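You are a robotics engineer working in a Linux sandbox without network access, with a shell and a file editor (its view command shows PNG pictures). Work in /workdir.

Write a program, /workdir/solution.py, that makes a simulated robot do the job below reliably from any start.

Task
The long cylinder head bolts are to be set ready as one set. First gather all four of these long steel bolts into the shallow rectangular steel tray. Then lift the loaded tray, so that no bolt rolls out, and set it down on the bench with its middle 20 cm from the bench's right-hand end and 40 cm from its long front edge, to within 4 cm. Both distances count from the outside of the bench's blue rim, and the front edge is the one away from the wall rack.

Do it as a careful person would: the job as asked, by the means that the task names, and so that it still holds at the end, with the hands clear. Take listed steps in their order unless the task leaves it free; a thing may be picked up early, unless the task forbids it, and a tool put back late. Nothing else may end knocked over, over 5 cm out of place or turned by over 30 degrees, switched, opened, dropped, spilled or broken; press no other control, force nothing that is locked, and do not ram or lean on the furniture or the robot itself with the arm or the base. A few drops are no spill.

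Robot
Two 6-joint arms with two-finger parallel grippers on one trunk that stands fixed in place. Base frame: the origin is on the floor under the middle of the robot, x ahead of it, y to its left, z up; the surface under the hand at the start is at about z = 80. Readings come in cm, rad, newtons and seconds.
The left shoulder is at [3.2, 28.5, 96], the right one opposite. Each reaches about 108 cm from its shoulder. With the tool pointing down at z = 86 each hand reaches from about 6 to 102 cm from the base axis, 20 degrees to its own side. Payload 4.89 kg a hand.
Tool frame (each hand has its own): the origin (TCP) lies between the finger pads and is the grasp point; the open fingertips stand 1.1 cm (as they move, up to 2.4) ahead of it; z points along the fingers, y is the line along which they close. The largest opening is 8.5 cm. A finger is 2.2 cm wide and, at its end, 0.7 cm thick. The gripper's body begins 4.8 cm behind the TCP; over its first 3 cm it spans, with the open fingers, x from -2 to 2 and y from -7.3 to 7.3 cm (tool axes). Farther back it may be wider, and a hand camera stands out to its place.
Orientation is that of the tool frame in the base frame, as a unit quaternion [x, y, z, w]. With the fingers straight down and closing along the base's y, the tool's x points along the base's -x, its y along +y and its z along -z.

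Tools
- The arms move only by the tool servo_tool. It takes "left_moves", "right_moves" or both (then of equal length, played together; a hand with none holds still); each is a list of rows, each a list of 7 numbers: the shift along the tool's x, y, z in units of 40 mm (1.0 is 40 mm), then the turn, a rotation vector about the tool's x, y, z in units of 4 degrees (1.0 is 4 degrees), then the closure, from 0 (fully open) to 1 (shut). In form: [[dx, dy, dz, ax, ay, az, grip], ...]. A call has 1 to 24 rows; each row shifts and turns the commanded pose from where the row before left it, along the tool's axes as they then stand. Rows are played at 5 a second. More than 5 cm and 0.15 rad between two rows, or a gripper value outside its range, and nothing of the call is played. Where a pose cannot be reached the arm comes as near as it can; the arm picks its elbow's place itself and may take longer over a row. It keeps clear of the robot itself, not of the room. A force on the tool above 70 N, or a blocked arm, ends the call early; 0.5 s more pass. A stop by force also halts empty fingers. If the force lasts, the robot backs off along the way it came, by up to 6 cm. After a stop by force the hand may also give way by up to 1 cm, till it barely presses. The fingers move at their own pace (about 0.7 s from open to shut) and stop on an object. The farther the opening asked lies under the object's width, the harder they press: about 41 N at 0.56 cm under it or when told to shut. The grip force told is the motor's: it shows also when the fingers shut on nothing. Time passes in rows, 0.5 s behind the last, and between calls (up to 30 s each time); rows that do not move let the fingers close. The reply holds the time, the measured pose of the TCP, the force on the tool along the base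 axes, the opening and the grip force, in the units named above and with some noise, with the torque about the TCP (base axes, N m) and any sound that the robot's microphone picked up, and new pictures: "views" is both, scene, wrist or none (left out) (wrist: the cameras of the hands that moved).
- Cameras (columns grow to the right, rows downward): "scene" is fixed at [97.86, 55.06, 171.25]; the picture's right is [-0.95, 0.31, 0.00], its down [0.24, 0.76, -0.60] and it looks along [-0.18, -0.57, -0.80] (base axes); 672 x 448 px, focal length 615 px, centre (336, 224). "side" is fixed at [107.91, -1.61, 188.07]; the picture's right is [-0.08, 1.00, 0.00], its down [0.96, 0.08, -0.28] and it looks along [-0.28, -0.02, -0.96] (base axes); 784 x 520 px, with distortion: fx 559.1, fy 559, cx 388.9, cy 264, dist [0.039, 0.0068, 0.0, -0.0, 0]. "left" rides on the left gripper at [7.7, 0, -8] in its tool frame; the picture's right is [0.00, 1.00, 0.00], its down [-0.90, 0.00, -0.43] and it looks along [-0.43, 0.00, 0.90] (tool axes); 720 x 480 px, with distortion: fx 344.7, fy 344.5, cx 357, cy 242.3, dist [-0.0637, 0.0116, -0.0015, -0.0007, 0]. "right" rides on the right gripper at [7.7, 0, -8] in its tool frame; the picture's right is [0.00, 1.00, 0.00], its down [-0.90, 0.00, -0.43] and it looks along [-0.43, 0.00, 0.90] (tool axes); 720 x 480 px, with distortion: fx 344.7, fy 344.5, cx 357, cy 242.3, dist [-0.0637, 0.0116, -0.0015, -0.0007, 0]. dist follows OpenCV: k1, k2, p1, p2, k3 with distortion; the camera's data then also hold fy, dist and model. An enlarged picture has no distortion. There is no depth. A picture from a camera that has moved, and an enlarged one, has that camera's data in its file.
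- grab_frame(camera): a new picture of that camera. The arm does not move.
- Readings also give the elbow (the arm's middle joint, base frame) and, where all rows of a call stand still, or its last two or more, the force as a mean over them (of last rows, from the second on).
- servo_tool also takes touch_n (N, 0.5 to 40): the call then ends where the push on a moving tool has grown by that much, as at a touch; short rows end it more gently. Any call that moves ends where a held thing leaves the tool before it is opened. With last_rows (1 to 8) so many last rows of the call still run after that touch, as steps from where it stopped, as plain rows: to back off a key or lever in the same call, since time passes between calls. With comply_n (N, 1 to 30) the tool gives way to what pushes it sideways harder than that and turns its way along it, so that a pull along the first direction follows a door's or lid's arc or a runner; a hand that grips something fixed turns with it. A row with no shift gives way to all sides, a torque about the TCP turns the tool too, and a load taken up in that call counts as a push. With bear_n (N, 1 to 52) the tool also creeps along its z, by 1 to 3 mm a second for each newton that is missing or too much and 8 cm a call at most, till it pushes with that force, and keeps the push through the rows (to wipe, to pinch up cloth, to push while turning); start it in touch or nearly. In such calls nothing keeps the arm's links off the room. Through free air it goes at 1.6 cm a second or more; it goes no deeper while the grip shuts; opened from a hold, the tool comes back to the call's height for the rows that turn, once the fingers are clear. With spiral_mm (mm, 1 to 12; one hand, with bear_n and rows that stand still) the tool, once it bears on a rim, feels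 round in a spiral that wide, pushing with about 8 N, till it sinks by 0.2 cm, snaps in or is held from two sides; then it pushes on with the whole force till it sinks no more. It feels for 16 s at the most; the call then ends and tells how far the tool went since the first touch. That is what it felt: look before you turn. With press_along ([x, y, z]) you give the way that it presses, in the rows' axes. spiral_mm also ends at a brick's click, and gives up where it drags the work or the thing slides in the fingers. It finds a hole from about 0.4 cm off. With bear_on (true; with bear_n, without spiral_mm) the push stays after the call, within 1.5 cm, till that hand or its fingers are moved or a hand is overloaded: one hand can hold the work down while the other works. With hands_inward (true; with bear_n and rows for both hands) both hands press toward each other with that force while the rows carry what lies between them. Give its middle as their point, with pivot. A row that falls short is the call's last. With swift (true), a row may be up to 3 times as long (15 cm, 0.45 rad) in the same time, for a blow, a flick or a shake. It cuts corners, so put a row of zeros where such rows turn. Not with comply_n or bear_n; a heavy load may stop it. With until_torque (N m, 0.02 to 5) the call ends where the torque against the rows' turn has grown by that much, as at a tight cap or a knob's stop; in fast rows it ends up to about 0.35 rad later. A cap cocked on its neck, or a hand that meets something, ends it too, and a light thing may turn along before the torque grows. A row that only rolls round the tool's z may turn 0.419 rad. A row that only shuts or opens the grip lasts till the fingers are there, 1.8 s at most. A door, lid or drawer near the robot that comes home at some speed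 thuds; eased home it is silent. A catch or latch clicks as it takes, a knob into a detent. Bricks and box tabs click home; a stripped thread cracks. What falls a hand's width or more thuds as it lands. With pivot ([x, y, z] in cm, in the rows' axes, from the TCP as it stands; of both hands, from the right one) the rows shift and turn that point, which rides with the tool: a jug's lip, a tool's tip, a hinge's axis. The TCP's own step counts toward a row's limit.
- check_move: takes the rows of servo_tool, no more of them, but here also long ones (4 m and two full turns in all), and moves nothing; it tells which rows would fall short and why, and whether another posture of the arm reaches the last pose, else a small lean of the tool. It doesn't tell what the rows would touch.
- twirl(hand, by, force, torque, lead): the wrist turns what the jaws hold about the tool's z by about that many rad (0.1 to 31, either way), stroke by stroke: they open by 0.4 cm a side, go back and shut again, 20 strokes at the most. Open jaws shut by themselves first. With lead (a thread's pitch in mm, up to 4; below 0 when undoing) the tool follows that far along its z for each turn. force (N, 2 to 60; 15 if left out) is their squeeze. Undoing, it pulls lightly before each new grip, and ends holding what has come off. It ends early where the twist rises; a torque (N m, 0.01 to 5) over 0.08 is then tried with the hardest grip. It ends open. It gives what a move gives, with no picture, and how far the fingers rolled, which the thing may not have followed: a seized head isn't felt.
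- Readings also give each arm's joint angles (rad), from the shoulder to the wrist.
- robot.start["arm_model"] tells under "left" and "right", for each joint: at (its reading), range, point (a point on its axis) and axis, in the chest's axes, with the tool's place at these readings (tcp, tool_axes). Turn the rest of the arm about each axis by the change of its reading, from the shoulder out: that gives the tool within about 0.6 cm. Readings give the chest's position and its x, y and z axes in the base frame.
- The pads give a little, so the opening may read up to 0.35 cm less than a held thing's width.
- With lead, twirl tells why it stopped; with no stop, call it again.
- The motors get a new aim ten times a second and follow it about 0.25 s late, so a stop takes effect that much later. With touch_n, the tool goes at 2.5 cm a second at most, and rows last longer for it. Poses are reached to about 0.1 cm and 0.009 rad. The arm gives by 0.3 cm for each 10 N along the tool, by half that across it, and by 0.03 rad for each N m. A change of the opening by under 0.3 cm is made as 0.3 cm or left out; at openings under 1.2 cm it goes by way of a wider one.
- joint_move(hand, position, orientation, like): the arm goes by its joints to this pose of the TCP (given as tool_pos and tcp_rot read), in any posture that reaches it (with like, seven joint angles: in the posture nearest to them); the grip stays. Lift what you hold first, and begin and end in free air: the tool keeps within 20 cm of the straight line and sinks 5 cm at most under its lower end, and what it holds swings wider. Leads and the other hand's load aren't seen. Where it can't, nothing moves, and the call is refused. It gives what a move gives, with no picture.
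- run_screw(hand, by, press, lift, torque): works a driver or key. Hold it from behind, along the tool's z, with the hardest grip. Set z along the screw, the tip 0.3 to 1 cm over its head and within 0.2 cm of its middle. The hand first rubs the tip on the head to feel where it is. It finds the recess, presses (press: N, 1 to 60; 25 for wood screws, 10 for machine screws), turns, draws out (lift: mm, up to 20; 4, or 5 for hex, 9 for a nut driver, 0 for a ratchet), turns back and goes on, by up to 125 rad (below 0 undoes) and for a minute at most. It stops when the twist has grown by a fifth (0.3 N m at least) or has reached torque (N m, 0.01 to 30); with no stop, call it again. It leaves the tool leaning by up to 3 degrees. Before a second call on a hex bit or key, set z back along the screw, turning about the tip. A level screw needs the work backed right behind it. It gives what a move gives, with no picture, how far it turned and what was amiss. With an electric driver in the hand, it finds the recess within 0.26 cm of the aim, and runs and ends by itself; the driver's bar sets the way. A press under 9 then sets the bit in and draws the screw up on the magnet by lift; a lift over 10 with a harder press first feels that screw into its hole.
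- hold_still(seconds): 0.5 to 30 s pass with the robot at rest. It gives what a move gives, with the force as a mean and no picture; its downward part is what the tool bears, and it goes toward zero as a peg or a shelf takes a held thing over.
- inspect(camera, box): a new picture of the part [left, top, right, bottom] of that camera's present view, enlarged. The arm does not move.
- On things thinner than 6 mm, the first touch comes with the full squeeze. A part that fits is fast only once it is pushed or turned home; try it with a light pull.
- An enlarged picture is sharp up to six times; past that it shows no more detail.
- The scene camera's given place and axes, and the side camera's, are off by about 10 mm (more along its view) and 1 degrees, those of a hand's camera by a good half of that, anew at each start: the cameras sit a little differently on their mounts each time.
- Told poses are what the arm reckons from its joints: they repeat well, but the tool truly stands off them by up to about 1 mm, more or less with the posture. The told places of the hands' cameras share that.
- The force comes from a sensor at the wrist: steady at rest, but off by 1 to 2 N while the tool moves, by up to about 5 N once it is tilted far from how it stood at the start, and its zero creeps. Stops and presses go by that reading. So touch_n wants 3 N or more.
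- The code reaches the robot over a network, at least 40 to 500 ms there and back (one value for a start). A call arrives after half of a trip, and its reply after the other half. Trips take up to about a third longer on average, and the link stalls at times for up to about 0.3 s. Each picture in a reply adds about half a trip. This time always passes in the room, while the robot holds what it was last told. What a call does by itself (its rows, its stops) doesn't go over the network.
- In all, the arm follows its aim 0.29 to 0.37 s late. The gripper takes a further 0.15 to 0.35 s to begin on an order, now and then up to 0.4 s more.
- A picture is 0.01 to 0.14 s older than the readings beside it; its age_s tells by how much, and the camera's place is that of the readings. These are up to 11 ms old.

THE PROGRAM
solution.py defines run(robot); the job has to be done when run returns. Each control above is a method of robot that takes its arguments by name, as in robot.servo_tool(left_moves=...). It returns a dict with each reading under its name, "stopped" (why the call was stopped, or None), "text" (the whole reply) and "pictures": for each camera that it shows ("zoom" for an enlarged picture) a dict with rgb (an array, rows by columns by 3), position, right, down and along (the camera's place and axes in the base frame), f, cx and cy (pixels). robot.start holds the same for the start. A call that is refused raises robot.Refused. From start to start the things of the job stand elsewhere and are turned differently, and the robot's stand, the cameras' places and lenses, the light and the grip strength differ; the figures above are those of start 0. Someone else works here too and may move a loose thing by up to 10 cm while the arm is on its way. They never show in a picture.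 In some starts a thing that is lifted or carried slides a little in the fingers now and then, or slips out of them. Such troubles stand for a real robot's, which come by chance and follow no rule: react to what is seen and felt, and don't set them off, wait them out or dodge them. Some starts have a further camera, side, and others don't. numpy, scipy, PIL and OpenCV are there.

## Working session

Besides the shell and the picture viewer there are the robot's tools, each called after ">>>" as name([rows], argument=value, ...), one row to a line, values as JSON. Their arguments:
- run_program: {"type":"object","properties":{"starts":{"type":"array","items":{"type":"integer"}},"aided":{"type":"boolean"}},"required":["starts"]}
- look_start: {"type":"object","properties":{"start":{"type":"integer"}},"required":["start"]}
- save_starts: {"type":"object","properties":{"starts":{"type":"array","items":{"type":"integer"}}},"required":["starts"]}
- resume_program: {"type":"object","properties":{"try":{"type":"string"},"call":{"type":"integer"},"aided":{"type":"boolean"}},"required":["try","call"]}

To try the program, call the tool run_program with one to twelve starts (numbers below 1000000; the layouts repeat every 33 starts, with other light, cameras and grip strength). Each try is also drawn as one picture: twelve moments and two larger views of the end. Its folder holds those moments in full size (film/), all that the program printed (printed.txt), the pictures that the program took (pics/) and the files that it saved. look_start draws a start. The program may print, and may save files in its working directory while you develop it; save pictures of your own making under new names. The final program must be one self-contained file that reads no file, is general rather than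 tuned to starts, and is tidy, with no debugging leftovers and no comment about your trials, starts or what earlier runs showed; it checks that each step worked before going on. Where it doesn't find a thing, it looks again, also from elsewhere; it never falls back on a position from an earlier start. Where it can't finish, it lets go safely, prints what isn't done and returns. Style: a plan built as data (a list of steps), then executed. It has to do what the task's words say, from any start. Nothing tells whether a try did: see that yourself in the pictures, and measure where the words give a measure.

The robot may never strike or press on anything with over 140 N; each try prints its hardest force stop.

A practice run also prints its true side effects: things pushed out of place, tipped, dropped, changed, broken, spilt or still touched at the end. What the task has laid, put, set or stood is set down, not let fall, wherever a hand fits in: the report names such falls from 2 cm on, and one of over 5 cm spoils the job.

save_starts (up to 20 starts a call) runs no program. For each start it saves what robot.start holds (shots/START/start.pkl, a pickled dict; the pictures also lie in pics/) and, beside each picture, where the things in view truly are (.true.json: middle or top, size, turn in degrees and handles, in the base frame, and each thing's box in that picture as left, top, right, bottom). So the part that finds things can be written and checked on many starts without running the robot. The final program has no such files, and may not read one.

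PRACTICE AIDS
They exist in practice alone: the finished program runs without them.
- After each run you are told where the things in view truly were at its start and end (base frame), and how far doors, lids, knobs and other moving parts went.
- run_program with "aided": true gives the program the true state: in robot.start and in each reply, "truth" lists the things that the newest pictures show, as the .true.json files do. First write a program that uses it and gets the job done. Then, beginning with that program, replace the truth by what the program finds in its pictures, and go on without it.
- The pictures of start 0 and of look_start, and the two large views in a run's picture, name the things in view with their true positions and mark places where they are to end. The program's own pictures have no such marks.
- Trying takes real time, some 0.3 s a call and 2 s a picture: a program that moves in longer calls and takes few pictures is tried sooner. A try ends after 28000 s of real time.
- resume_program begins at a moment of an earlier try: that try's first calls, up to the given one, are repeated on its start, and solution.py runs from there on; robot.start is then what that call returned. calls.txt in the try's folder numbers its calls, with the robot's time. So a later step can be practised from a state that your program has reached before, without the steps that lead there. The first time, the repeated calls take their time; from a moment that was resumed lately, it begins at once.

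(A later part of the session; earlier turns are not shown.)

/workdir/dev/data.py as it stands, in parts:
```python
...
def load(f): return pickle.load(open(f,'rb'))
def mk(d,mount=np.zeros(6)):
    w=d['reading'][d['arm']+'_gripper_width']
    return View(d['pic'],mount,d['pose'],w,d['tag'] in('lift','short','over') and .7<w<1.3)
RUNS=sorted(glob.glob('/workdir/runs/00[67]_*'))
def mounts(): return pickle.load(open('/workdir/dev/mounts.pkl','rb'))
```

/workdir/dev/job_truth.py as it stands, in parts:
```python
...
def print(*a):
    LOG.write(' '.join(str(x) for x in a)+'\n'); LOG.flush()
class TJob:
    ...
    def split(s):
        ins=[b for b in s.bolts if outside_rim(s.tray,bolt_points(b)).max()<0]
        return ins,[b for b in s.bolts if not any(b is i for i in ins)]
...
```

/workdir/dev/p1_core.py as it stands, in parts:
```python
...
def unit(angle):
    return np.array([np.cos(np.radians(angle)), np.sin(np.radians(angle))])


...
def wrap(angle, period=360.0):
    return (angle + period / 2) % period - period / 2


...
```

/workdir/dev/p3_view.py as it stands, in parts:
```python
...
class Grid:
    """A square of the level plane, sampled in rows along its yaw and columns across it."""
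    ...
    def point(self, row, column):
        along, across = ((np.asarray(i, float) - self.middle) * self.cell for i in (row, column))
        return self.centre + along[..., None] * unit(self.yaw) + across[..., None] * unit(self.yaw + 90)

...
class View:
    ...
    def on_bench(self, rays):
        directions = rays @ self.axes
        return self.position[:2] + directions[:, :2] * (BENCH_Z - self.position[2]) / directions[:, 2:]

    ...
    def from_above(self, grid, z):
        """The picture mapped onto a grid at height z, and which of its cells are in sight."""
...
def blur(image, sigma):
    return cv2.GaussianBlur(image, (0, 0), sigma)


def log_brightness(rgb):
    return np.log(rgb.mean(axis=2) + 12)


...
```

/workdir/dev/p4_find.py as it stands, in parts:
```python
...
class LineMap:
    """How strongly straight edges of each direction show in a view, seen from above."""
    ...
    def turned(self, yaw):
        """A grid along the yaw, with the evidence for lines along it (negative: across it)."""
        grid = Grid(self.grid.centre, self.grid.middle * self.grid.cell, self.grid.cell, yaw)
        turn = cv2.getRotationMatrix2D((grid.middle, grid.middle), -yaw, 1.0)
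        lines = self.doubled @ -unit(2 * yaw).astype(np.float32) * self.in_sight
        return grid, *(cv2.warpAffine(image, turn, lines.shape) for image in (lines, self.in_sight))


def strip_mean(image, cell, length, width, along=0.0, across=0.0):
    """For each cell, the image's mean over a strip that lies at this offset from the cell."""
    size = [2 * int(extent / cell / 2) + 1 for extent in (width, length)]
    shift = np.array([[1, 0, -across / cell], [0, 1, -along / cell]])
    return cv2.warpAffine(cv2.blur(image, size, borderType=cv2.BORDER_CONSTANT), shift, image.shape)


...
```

```bash
cd /workdir; cat dev/job_truth.py; cat dev/data.py; cat dev/mont.py; cat dev/t11.py; ls runs; ls runs/007_start0
```

```text
import pickle
LOG=open('log.txt','w')
def print(*a):
    LOG.write(' '.join(str(x) for x in a)+'\n'); LOG.flush()
class TJob:
    def __init__(s,robot):
        s.robot=robot; s.body=Body(robot); s.L=s.body.arms['left']; s.R=s.body.arms['right']; s.k=0; s.things={}
        s.tray=None; s.bolts=[]
        s.take(robot.start['truth'])
    def take(s,T):
        old=s.tray
        for t in T:
            if t['name'].endswith('tray') and 'centre' in t: s.tray=Tray(np.array(t['centre'][:2]),t['yaw']); s.traw=t
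            if 'workbench' in t['name']: s.goal=np.array(t['top'][:2])+[4,-16]
        B=[t for t in T if t['name'].endswith('bolt')]
        if len(B)==4:
            s.bolts=[Bolt(np.array(t['centre'][:2]),t['yaw']+90) for t in B]; s.braw=B
    def look(s,arm,tag):
        r=s.robot.grab_frame(camera=arm.name); sc=s.robot.grab_frame(camera='side')
        oldt,oldb=s.tray,s.bolts
        s.take(sc['truth']); s.k+=1
        if tag not in('loaded','end','lifted','lift') and distance(oldt.centre,s.tray.centre)>1: print('TRAY MOVED',s.k,s.body.reply['time_s'],tag,oldt,s.tray)
        if tag in('bolt','overview','cal'):
            for b in s.bolts:
                if min(distance(b.centre,o.centre) for o in oldb)>1: print('BOLT MOVED',s.k,s.body.reply['time_s'],tag,b)
        p=r['pictures'][arm.name]
        pickle.dump(dict(tag=tag,arm=arm.name,pic=p,pose=arm.pose,reading={k:v for k,v in s.body.reply.items() if k not in('pictures','truth')},tray=s.traw,bolts=s.braw,goal=s.goal),open(f'v{s.k:02d}_{tag}.pkl','wb'))
    def split(s):
        ins=[b for b in s.bolts if outside_rim(s.tray,bolt_points(b)).max()<0]
        return ins,[b for b in s.bolts if not any(b is i for i in ins)]
    def rise(s,arm,z=HOVER_Z):
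        if arm.pose[2]<z: s.body.go({arm:at_height(arm.pose,z)},step=2.5)
    def view(s,arm,pt,reach,yaw,tag):
        if arm.opening==0 and s.body.width(arm)>.6: s.body.move({arm:at_height(arm.pose,80.7)},step=1,touch_n=5); s.body.set_opening([arm],2)
        s.rise(arm); arm.opening=FULL_OPENING
        s.body.go({arm:viewing_pose(arm,np.array(pt),reach,yaw)}); s.look(arm,tag)
    def park(s,arm):
        s.rise(arm); s.body.go({arm:park_pose(arm)})
    def load(s):
        body=s.body
        ins,out=s.split(); bolt=max(out,key=lambda b:b.centre[1])
        arms=[s.L,s.R]
        for i in range(3):
            pk=plan_pick(arms,bolt,s.tray,[b for b in s.bolts if b is not bolt],ins)
            if pk is None: raise RuntimeError('no pick')
            arm=pk.arm; other=s.L if arm is s.R else s.R
            if distance(other.pose[:3],park_pose(other)[:3])>2: s.park(other)
            arm.opening=pk.opening
            body.go({arm:at_height(pk.pose,HOVER_Z)}); s.look(arm,'bolt')
            ins,out=s.split(); nb=min(out,key=lambda b:distance(b.centre,bolt.centre))
            same=distance(nb.centre,bolt.centre)<.3; bolt=nb
            if same: break
        st=body.move({arm:pk.pose},step=1.5,touch_n=8)
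        body.set_opening([arm],0)
        if st or not .7<body.width(arm)<1.3: print('grasp',st,body.width(arm))
        body.go({arm:raised(pk.pose,BOLT_LIFT)},step=1.2,eased=True)
        s.look(arm,'lift')
        for i in range(3):
            tray=s.tray; ins=s.split()[0]
            lay=plan_laying(pk,tray,free_lane(arm,tray,ins))
            if lay is None: raise RuntimeError('no lay')
            over=raised(lay,BOLT_LIFT-.3)
            short=over.copy(); short[:2]-=4*unit(lay[3])
            body.go({arm:short},step=3,eased=True); s.look(arm,'short')
            if distance(tray.centre,s.tray.centre)>.3: continue
            body.go({arm:over},step=2); s.look(arm,'over')
            if distance(tray.centre,s.tray.centre)<.3: break
        st=body.move({arm:lay},step=1,touch_n=6)
        print(arm.name,'pick',pk.pose[3:].round(),'lay',lay.round(1),st,body.width(arm),'drift',(arm.measured(body.reply,lay[3])-lay).round(2))
        body.set_opening([arm],RELEASE_OPENING)
        s.view(arm,s.tray.centre,34,lay[3],'loaded')
    def carry(s):
        body=s.body; arms=[s.L,s.R]
        ins,_=s.split(); tray=s.tray
        holds,turn=plan_carries(arms,tray,ins,s.goal)[0]
        print('carry',turn,[h.round(1) for h in holds.values()])
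        for a in arms: a.opening=WALL_OPENING
        for a in arms: body.go({a:raised(holds[a],5)}); s.look(a,'wall')
        if distance(tray.centre,s.tray.centre)>.3: raise Setback('moved')
        st=body.move(holds,step=1.5,touch_n=8)
        body.set_opening(arms,0); print('held',st,[body.width(a) for a in arms])
        try:
            body.go({a:at_height(h,h[2]+TRAY_LIFT) for a,h in holds.items()},step=1,eased=True,loaded=True); s.look(s.L,'lifted'); print(s.traw['centre'],s.traw['tilt'])
            ends={a:carried(h,tray,s.goal,turn) for a,h in holds.items()}
            body.go({a:at_height(h,h[2]+TRAY_LIFT) for a,h in ends.items()},step=3,eased=True,loaded=True); s.look(s.R,'lifted'); print(s.traw['centre'],s.traw['tilt'],[(body.width(a),body.reply[a.name+'_ft_force']) for a in arms])
        except Setback as e:
            print('CARRY SETBACK',e,[(body.width(a),body.reply[a.name+'_ft_force']) for a in arms]); s.look(s.R,'lifted'); print(s.traw)
        st=body.move({a:at_height(a.pose,holds[a][2]-0.1) for a in arms},step=1,touch_n=14,loaded=True); print('down',st,[(a.pose[2]-holds[a][2]).round(2) for a in arms])
        body.set_opening(arms,WALL_OPENING)
        body.go({a:raised(a.pose,5) for a in arms},step=2)
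        s.park(s.L); s.view(s.R,s.tray.centre,34,0,'end'); print('goal',s.goal,s.tray)

def run(robot):
    j=TJob(robot); body=j.body; L,R=j.L,j.R
    body.go({L:np.array([70,16,106,0,-10,0.]),R:np.array([68,-20,106,0,-25,0.])}); j.look(L,'cal'); j.look(R,'cal')
    body.go({L:np.array([74,15,104,-40,-5,0.]),R:np.array([72,-21,104,40,-10,0.])}); j.look(L,'cal'); j.look(R,'cal')
    body.go({L:np.array([78,14,104,-90,0,0.]),R:np.array([76,-20,104,90,0,0.])}); j.look(L,'cal'); j.look(R,'cal')
    j.park(R)
    j.view(L,(73,0),42,0,'overview')
    j.view(L,j.tray.centre,34,-90,'tray')
    for i in range(8):
        if not j.split()[1]: break
        try: j.load()
        except Setback as e:
            print('SETBACK',e,[body.width(a) for a in (L,R)]); j.look(L,'lift'); print(j.braw)
            j.view(L,(78,0),42,0,'overview')
    for i in range(3):
        try: j.carry()
        except Setback as e: print('SETBACK',e)
        if distance(j.tray.centre,j.goal)<2: break
        j.park(R); j.view(L,j.tray.centre,34,-90,'tray')
import pickle,glob,sys,os,time,numpy as np,cv2
src=''.join(open(f'/workdir/dev/{n}.py').read() for n in ('p1_core','p2_plan','p3_view','p4_find') if os.path.exists(f'/workdir/dev/{n}.py'))
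exec(compile(src,'sol','exec'),globals())
from mont import mont
def load(f): return pickle.load(open(f,'rb'))
def mk(d,mount=np.zeros(6)):
    w=d['reading'][d['arm']+'_gripper_width']
    return View(d['pic'],mount,d['pose'],w,d['tag'] in('lift','short','over') and .7<w<1.3)
RUNS=sorted(glob.glob('/workdir/runs/00[67]_*'))
def mounts(): return pickle.load(open('/workdir/dev/mounts.pkl','rb'))
import sys, cv2, numpy as np
def mont(files,out,cols=3,w=660):
    ims=[]
    for f in files:
        im=cv2.imread(f) if isinstance(f,str) else f
        if im is None: im=np.zeros((440,660,3),np.uint8)
        im=cv2.resize(im,(w,w*2//3),interpolation=cv2.INTER_AREA)
        if isinstance(f,str): cv2.putText(im,f[-32:],(4,14),0,0.5,(0,255,255),1)
        ims.append(im)
    while len(ims)%cols: ims.append(np.zeros_like(ims[0]))
    cv2.imwrite(out,np.vstack([np.hstack(ims[i:i+cols]) for i in range(0,len(ims),cols)]))
if __name__=='__main__':
    mont(sys.argv[4:],sys.argv[1],int(sys.argv[2]),int(sys.argv[3]))
from data import *
import collections, data
M=mounts(); rng=np.random.default_rng(0); D=[]
for run in RUNS:
    for f in sorted(glob.glob(run+'/v*.pkl')):
        d=load(f)
        if d['tag'] not in('tray','loaded','short','wall','end','overview') or d['tray']['centre'][2]>81.2: continue
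        if rng.random()<.55: continue
        D.append((f,d,mk(d,M[run,d['arm']]),rng.uniform(-.8,.8,3)))
for W in eval(sys.argv[1]):
    data.W[:]=W; S=collections.defaultdict(list); bad=[]
    for f,d,v,n in D:
        c=np.array(d['tray']['centre'][:2]); yaw=d['tray']['yaw']; t=time.time()
        tr=fit_rim(v,Tray(c+n[:2]*.9,yaw+2*n[2])); e=np.hypot(*(tr.centre-c))
        S[d['tag']].append((e,abs(wrap(tr.yaw-yaw,180))))
        if e>.45: bad.append((f[23:-4],round(float(e),2)))
    print(W,round(time.time()-t,2),{k:(np.mean(v,0).round(2).tolist(),np.max(v,0).round(1).tolist()) for k,v in S.items()},'\n   ',bad)
003_start0
004_start1
005_start1
006_start7
006_start8
007_start0
007_start10
007_start12
007_start13
007_start14
007_start16
007_start18
007_start19
007_start2
007_start3
007_start5
007_start9
calls.txt
film
film.png
log.txt
pics
printed.txt
solution.py
v01_cal.pkl
v02_cal.pkl
v03_cal.pkl
v04_cal.pkl
v05_cal.pkl
v06_cal.pkl
v07_overview.pkl
v08_tray.pkl
v09_bolt.pkl
v10_lift.pkl
v11_short.pkl
v12_over.pkl
v13_loaded.pkl
v14_bolt.pkl
v15_lift.pkl
v16_short.pkl
v17_over.pkl
v18_loaded.pkl
v19_bolt.pkl
v20_lift.pkl
v21_short.pkl
v22_over.pkl
v23_loaded.pkl
v24_bolt.pkl
v25_lift.pkl
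v26_short.pkl
v27_over.pkl
v28_loaded.pkl
v29_wall.pkl
v30_wall.pkl
v31_lifted.pkl
v32_lifted.pkl
v33_end.pkl
```

```bash
cd /workdir/dev; cat > t12.py <<'E'
from data import *
M=mounts()
ims=[]
for run in RUNS[:12]:
    d=load(glob.glob(run+'/v*overview.pkl')[0]); v=mk(d,M[run,d['arm']])
    g=Grid((76,0),32,0.1); rgb,ok=v.from_above(g,80.8); rgb[~ok]*=0.3
    ims.append(rgb[::-1,::-1,::-1].astype(np.uint8))
cv2.imwrite('m1.png',np.vstack([np.hstack([cv2.resize(i,(480,480),interpolation=cv2.INTER_AREA) for i in ims[k:k+4]]) for k in range(0,12,4)]))
E
python3 t12.py
```

```text
(no output)
```

View /workdir/dev/m1.png

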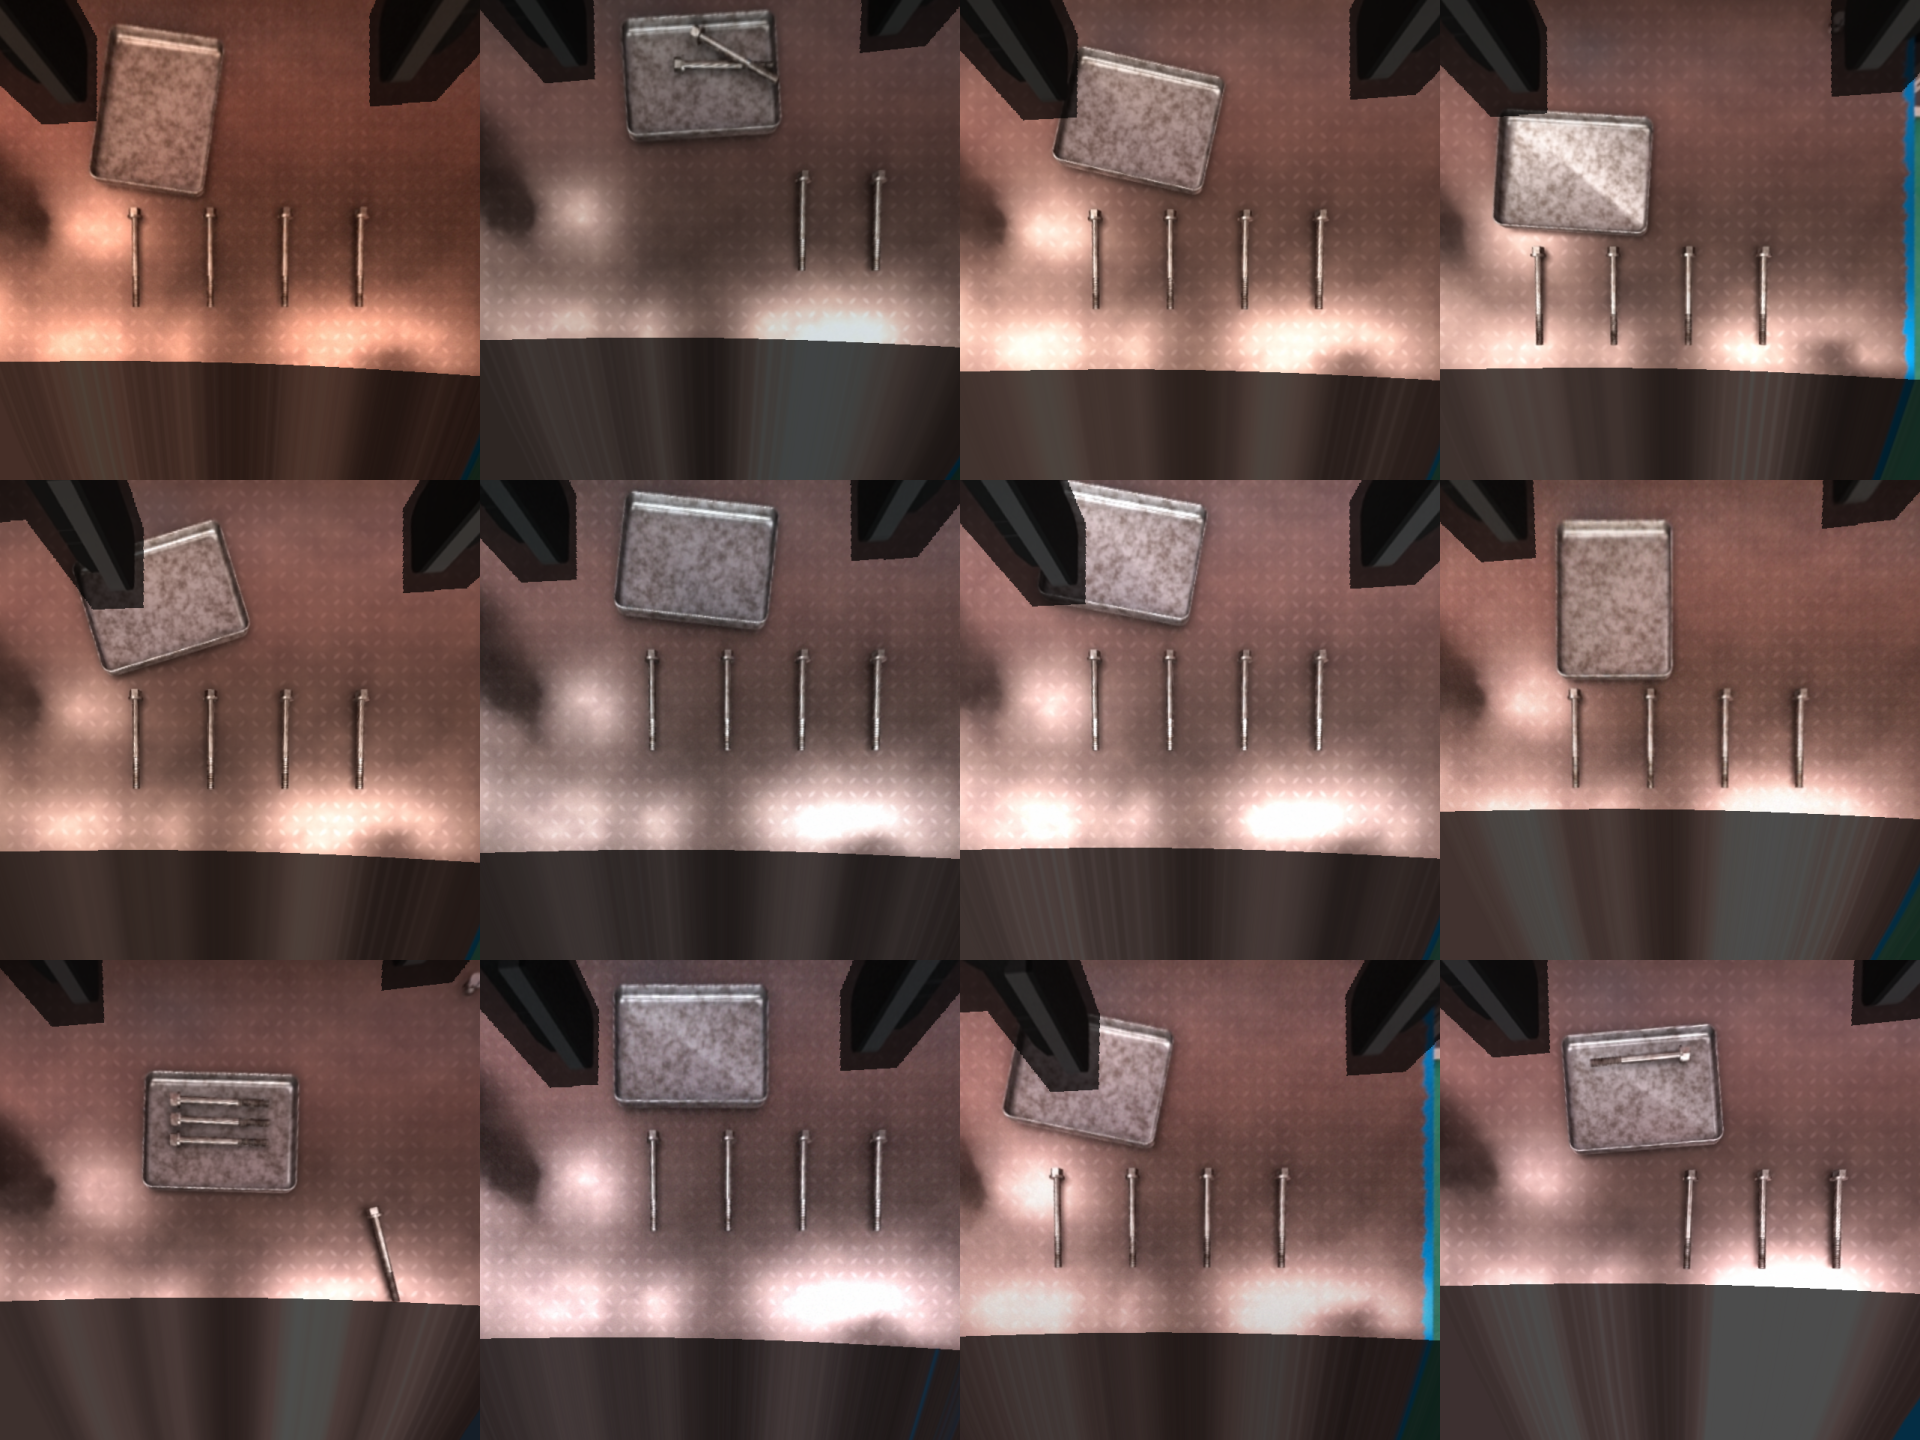

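```bash
cd /workdir/dev; cat > t12.py <<'E'
from data import *
M=mounts()
ims=[]
rng=np.random.default_rng(1)
for tag in ('bolt','loaded'):
  for run in RUNS[2:14]:
    fs=sorted(glob.glob(run+f'/v*{tag}.pkl')); f=fs[rng.integers(len(fs))] if tag=='bolt' else fs[-1]
    d=load(f); v=mk(d,M[run,d['arm']])
    c=d['pose'][:2] if tag=='bolt' else d['tray']['centre'][:2]
    g=Grid(c,11,0.07); rgb,ok=v.from_above(g,80.8); rgb[~ok]*=0.5
    ims.append(cv2.resize(rgb[::-1,::-1,::-1].astype(np.uint8),(316,316)))
cv2.imwrite('m1.png',np.vstack([np.hstack(ims[k:k+6]) for k in range(0,24,6)]))
E
python3 t12.py
```

```text
(no output)
```

View /workdir/dev/m1.png

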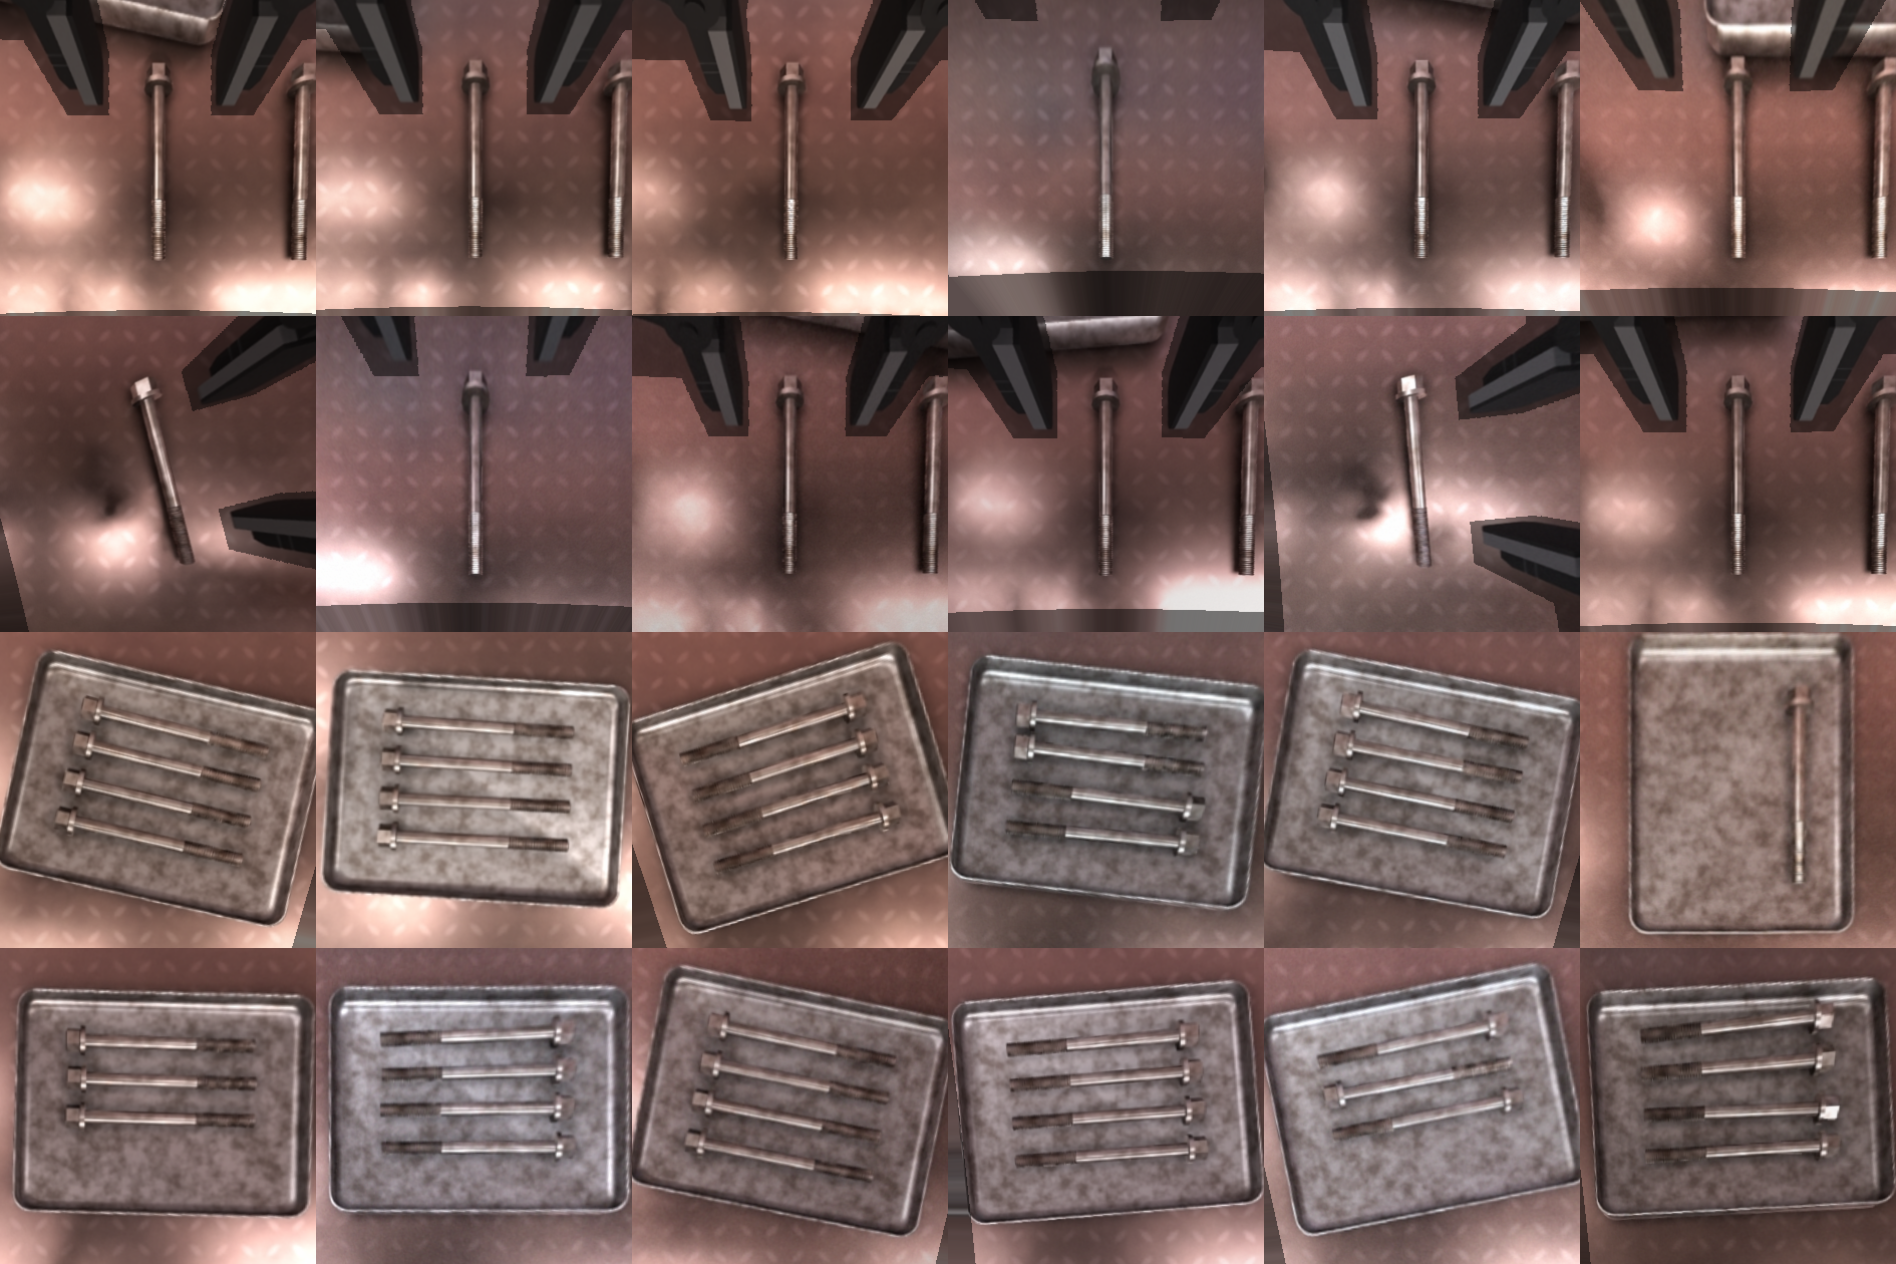

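```bash
cd /workdir/dev; nproc; free -g | head -2; python3 -c "import sklearn" ; cat > t13.py <<'E'
from data import *
import data
from multiprocessing import Pool
cv2.setNumThreads(1)
M=mounts()
CELL=0.125
def shifted(im,cols): return np.roll(im,cols,axis=1)
def channels(bright,lines,cell=CELL):
    b=cv2.blur(bright,(3,9)); w=cv2.blur(bright,(7,9))
    ridge=np.tanh((b-np.maximum(shifted(b,4),shifted(b,-4)))/0.15)
    ridge2=np.tanh((b-0.5*(shifted(b,4)+shifted(b,-4)))/0.25)
    dark=np.tanh((np.minimum(shifted(w,9),shifted(w,-9))-w)/0.15)
    return dict(lines=lines,ridge=ridge,ridge2=ridge2,dark=dark,abslines=np.abs(lines))
PARTS=[('shank',7,1.2),('thread',3.6,-4.5),('flange',0.6,5.05),('head',1.0,5.9),('pasthead',2,7.9),('pasttip',2,-7.9)]
F=[]
for n,l,a in PARTS:
    F+=[('lines',l,1.2,a,0),('lines',l,0.5,a,1.1),('ridge',l,0.1,a,0),('ridge2',l,0.1,a,0),('dark',l,0.1,a,0)]
F+=[('abslines',1.6,1.8,5.6,0)]
def feats(f):
    d=load(f); run=os.path.dirname(f); v=mk(d,M[run,d['arm']])
    B=[b for b in d['bolts']]
    if d['tray']['centre'][2]>81.2: return None
    c=v.on_bench(np.array([[0,-0.1,1.]]))[0]
    half=30 if d['tag'] in('overview','tray') else 20
    lm=LineMap(v,c,half,CELL,80.8,0.08); rgb,_=v.from_above(lm.grid,80.8); bright=log_brightness(rgb)
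    return d,v,lm,bright
def fmaps(lm,bright,yaw):
    grid,lines,seen=lm.turned(yaw)
    b=cv2.warpAffine(bright,cv2.getRotationMatrix2D((grid.middle,grid.middle),-yaw,1.0),bright.shape,borderMode=cv2.BORDER_REPLICATE)
    ch={k:(x*seen).astype(np.float32) for k,x in channels(b,lines).items()}
    return grid,ch,seen
def allf(ch):
    out=[]
    for k,l,w,a,x in F:
        m=strip_mean(ch[k],CELL,l,w,a,x)
        if x: m=(m+strip_mean(ch[k],CELL,l,w,a,-x))/2
        out.append(m)
    return np.stack(out,-1)
def cellof(grid,p): return (np.array([(p-grid.centre)@unit(grid.yaw),(p-grid.centre)@unit(grid.yaw+90)])/CELL+grid.middle).round().astype(int)
def sample(f):
    r=feats(f)
    if r is None: return None
    d,v,lm,bright=r; rng=np.random.default_rng(0); P=[];N=[]
    cs=np.array([b['centre'][:2] for b in d['bolts']])
    yaws={}
    for b in d['bolts']:
        if b['centre'][2]>81.3: continue
        yaws.setdefault(round(b['yaw']+90),[]).append(b)
    extra=[d['tray']['yaw'],d['tray']['yaw']+90,0,90,rng.uniform(0,360)]
    for yaw in list(yaws)+extra:
        grid,ch,seen=fmaps(lm,bright,yaw); X=allf(ch); S=strip_mean(seen,CELL,13,1)
        for b in yaws.get(yaw,[]):
            i,j=cellof(grid,np.array(b['centre'][:2]))
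            if 70<min(i,j) and max(i,j)<grid.size-70 and S[i,j]>.95:
                w=X[i,j-2:j+3]; k=(w[:,0]+w[:,3]).argmax()
                if w[k,0]>0.15:
                    P.append(w[k]); 
                    for di in(-24,-18,-12,12,18,24): N.append(X[i+di,j-2+k])
                    for dj in(-8,-5,5,8): N.append(X[i,j-2+k+dj])
        # hard negatives
        s=(X[...,0]+X[...,3]+.5*X[...,5])*(S>.6)
        mx=(s==cv2.dilate(s,np.ones((17,5))))&(s>.3); I,J=np.nonzero(mx)
        for i,j in zip(I,J):
            if np.linalg.norm(cs-grid.point(i,j),axis=1).min()>1.6: N.append(X[i,j])
    return f,P,N
if __name__=='__main__':
    fs=[f for run in RUNS for f in sorted(glob.glob(run+'/v*.pkl')) if f[:-4].split('_')[-1] in('overview','tray','bolt','loaded','end')]
    with Pool(4) as p: R=[r for r in p.map(sample,fs) if r]
    pickle.dump(R,open('boltfeat.pkl','wb')); print(len(R),sum(len(r[1]) for r in R),sum(len(r[2]) for r in R))
E
time python3 t13.py
```

```text
2
               total        used        free      shared  buff/cache   available
Mem:               3           0           3           0           0           3
Still running in the background as job /tmp/bash_jobs.1000/24f35dfe706b (pid 2173).Traceback (most recent call last):
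  File "<string>", line 1, in <module>
    import sklearn
ModuleNotFoundError: No module named 'sklearn'
```

```bash
ps aux | grep t13 | head; free -m; cat /tmp/bash_jobs.1000/24f35dfe706b/stdout /tmp/bash_jobs.1000/24f35dfe706b/stderr
```

```text
agent     2213  0.0  0.0   4320  2652 ?        S    16:29   0:00 grep t13
               total        used        free      shared  buff/cache   available
Mem:            3984        1767        2300          13          81        2217
Swap:              0           0           0
2
               total        used        free      shared  buff/cache   available
Mem:               3           0           3           0           0           3
Traceback (most recent call last):
  File "<string>", line 1, in <module>
    import sklearn
ModuleNotFoundError: No module named 'sklearn'
```

```bash
kill -- -$(cat /tmp/bash_jobs.1000/24f35dfe706b/pid); cd /workdir/dev; sed -i 's/P.append(w\[k\])/P.append(w[k].copy())/; s/N.append(X\[i+di,j-2+k\])/N.append(X[i+di,j-2+k].copy())/; s/N.append(X\[i,j-2+k+dj\])/N.append(X[i,j-2+k+dj].copy())/; s/N.append(X\[i,j\])/N.append(X[i,j].copy())/; s/Pool(4)/Pool(2)/' t13.py; time timeout 500 python3 t13.py
```

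```text
187 747 25388
real	0m31.762s
user	0m58.876s
sys	0m1.664s
```

```bash
cd /workdir/dev; cat > t14.py <<'E'
from t13 import *
from scipy.optimize import minimize
R=load('boltfeat.pkl')
P=np.array([x for r in R for x in r[1]]);N=np.array([x for r in R for x in r[2]])
def fit(idx,lam=3e-4):
    p,n=P[:,idx],N[:,idx]
    def L(w):
        sp,sn=p@w[:-1]+w[-1],n@w[:-1]+w[-1]
        l=np.logaddexp(0,-sp).mean()+3*np.logaddexp(0,sn).mean()+lam*w[:-1]@w[:-1]
        gp,gn=-1/(1+np.exp(sp))/len(p),3/(1+np.exp(-sn))/len(n)
        return l,np.append(gp@p+gn@n+2*lam*w[:-1],gp.sum()+gn.sum())
    r=minimize(L,np.zeros(len(idx)+1),jac=True); w=r.x
    return r.fun,w,p@w[:-1]+w[-1],n@w[:-1]+w[-1]
for i,f in enumerate(F): print(i,f,P[:,i].mean().round(2),P[:,i].std().round(2),N[:,i].mean().round(2))
sel=[]
for k in range(12):
    best=min((fit(sel+[i])[0],i) for i in range(len(F)) if i not in sel); sel.append(best[1])
    l,w,sp,sn=fit(sel); print(sel,round(l,3),w.round(1),(sp<0).sum(),(sn>0).sum())
E
python3 t14.py
```

```text
0 ('lines', 7, 1.2, 1.2, 0) 0.75 0.07 0.38
1 ('lines', 7, 0.5, 1.2, 1.1) 0.26 0.13 0.25
2 ('ridge', 7, 0.1, 1.2, 0) 0.94 0.17 0.02
3 ('ridge2', 7, 0.1, 1.2, 0) 0.96 0.05 0.38
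4 ('dark', 7, 0.1, 1.2, 0) -0.73 0.32 -0.35
5 ('lines', 3.6, 1.2, -4.5, 0) 0.6 0.15 0.29
6 ('lines', 3.6, 0.5, -4.5, 1.1) 0.2 0.14 0.18
7 ('ridge', 3.6, 0.1, -4.5, 0) 0.32 0.72 -0.16
8 ('ridge2', 3.6, 0.1, -4.5, 0) 0.5 0.57 0.14
9 ('dark', 3.6, 0.1, -4.5, 0) -0.02 0.85 -0.22
10 ('lines', 0.6, 1.2, 5.05, 0) 0.51 0.22 0.22
11 ('lines', 0.6, 0.5, 5.05, 1.1) 0.24 0.15 0.17
12 ('ridge', 0.6, 0.1, 5.05, 0) 0.85 0.39 -0.2
13 ('ridge2', 0.6, 0.1, 5.05, 0) 0.94 0.17 0.13
14 ('dark', 0.6, 0.1, 5.05, 0) -0.85 0.27 -0.23
15 ('lines', 1.0, 1.2, 5.9, 0) -0.0 0.18 0.19
16 ('lines', 1.0, 0.5, 5.9, 1.1) 0.26 0.12 0.11
17 ('ridge', 1.0, 0.1, 5.9, 0) 0.46 0.49 -0.22
18 ('ridge2', 1.0, 0.1, 5.9, 0) 0.69 0.28 0.07
19 ('dark', 1.0, 0.1, 5.9, 0) -0.81 0.29 -0.2
20 ('lines', 2, 1.2, 7.9, 0) -0.09 0.11 0.06
21 ('lines', 2, 0.5, 7.9, 1.1) -0.03 0.1 0.04
22 ('ridge', 2, 0.1, 7.9, 0) -0.18 0.24 -0.15
23 ('ridge2', 2, 0.1, 7.9, 0) 0.03 0.15 0.09
24 ('dark', 2, 0.1, 7.9, 0) -0.11 0.26 -0.24
25 ('lines', 2, 1.2, -7.9, 0) -0.03 0.04 0.08
26 ('lines', 2, 0.5, -7.9, 1.1) -0.02 0.05 0.04
27 ('ridge', 2, 0.1, -7.9, 0) -0.17 0.18 -0.16
28 ('ridge2', 2, 0.1, -7.9, 0) 0.0 0.09 0.07
29 ('dark', 2, 0.1, -7.9, 0) -0.14 0.22 -0.19
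30 ('abslines', 1.6, 1.8, 5.6, 0) 0.52 0.07 0.34
[13] 1.097 [ 6.9 -6. ] 52 3306
[13, 15] 0.724 [ 8.7 -4.8 -6.6] 53 967
[13, 15, 0] 0.55 [ 5.2 -5.2  9.7 -9.9] 49 674
[13, 15, 0, 16] 0.473 [ 4.2 -6.9  8.5  5.9 -9. ] 35 393
[13, 15, 0, 16, 18] 0.422 [ 1.9 -8.6  9.   5.3  3.4 -9.1] 37 297
[13, 15, 0, 16, 18, 23] 0.389 [ 2.  -7.2  8.6  4.9  3.7 -2.8 -8.9] 35 406
[13, 15, 0, 16, 18, 23, 25] 0.358 [ 2.  -7.3  9.1  3.7  3.4 -2.9 -3.1 -8.7] 33 374
[13, 15, 0, 16, 18, 23, 25, 1] 0.337 [ 1.6 -6.9  9.7  4.6  3.4 -3.1 -2.6 -4.3 -7.8] 34 251
[13, 15, 0, 16, 18, 23, 25, 1, 3] 0.322 [ 0.6 -7.1  8.3  4.8  3.5 -3.  -3.  -4.2  3.2 -9. ] 33 278
[13, 15, 0, 16, 18, 23, 25, 1, 3, 10] 0.311 [ 0.1 -7.8  7.6  4.8  3.2 -3.1 -2.9 -4.3  3.5  2.2 -8.9] 31 249
[13, 15, 0, 16, 18, 23, 25, 1, 3, 10, 11] 0.299 [ 0.  -7.9  7.2  5.8  3.3 -3.1 -2.7 -3.2  3.5  2.7 -3.3 -8.7] 31 215
[13, 15, 0, 16, 18, 23, 25, 1, 3, 10, 11, 5] 0.29 [-0.1 -7.5  6.7  5.7  3.1 -2.9 -3.5 -3.8  3.3  2.8 -3.1  2.4 -9.1] 31 222
```

```bash
cd /workdir/dev; cat > t15.py <<'E'
from t13 import *
acc={};n=0
fs=[f for run in RUNS for f in sorted(glob.glob(run+'/v*.pkl')) if f[:-4].split('_')[-1] in('overview','tray','bolt','loaded','end')][::2]
for f in fs:
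    r=feats(f)
    if r is None: continue
    d,v,lm,bright=r
    for b in d['bolts']:
        grid,ch,seen=fmaps(lm,bright,b['yaw']+90); i,j=cellof(grid,np.array(b['centre'][:2]))
        if min(i,j)<80 or max(i,j)>grid.size-81: continue
        w=np.s_[i-76:i+77,j-16:j+17]
        if seen[w].mean()<.99 or ch['lines'][i-20:i+30,j-4:j+5].mean()<.3: continue
        key=abs(wrap(d['pose'][3]-b['yaw']-90,180))>45
        acc.setdefault(key,[]).append(np.hstack([ch[k][w] for k in('lines','ridge','ridge2','dark')]))
out=[]
for k,a in acc.items():
    a=np.array(a); print(k,len(a)); out+=[a.mean(0),a.std(0)*2-1]
im=cv2.resize(((np.hstack(out)+1)*127).clip(0,255).astype(np.uint8),None,fx=3,fy=4,interpolation=cv2.INTER_NEAREST)
im=cv2.cvtColor(im,8)
for a in range(-9,10): cv2.putText(im,str(a),(0,int((76+a*8)*4+6)),0,.4,(0,255,255)); cv2.line(im,(20,(76+a*8)*4+2),(30,(76+a*8)*4+2),(0,255,255))
cv2.imwrite('m1.png',im)
E
python3 t15.py
```

```text
False 129
True 40
```

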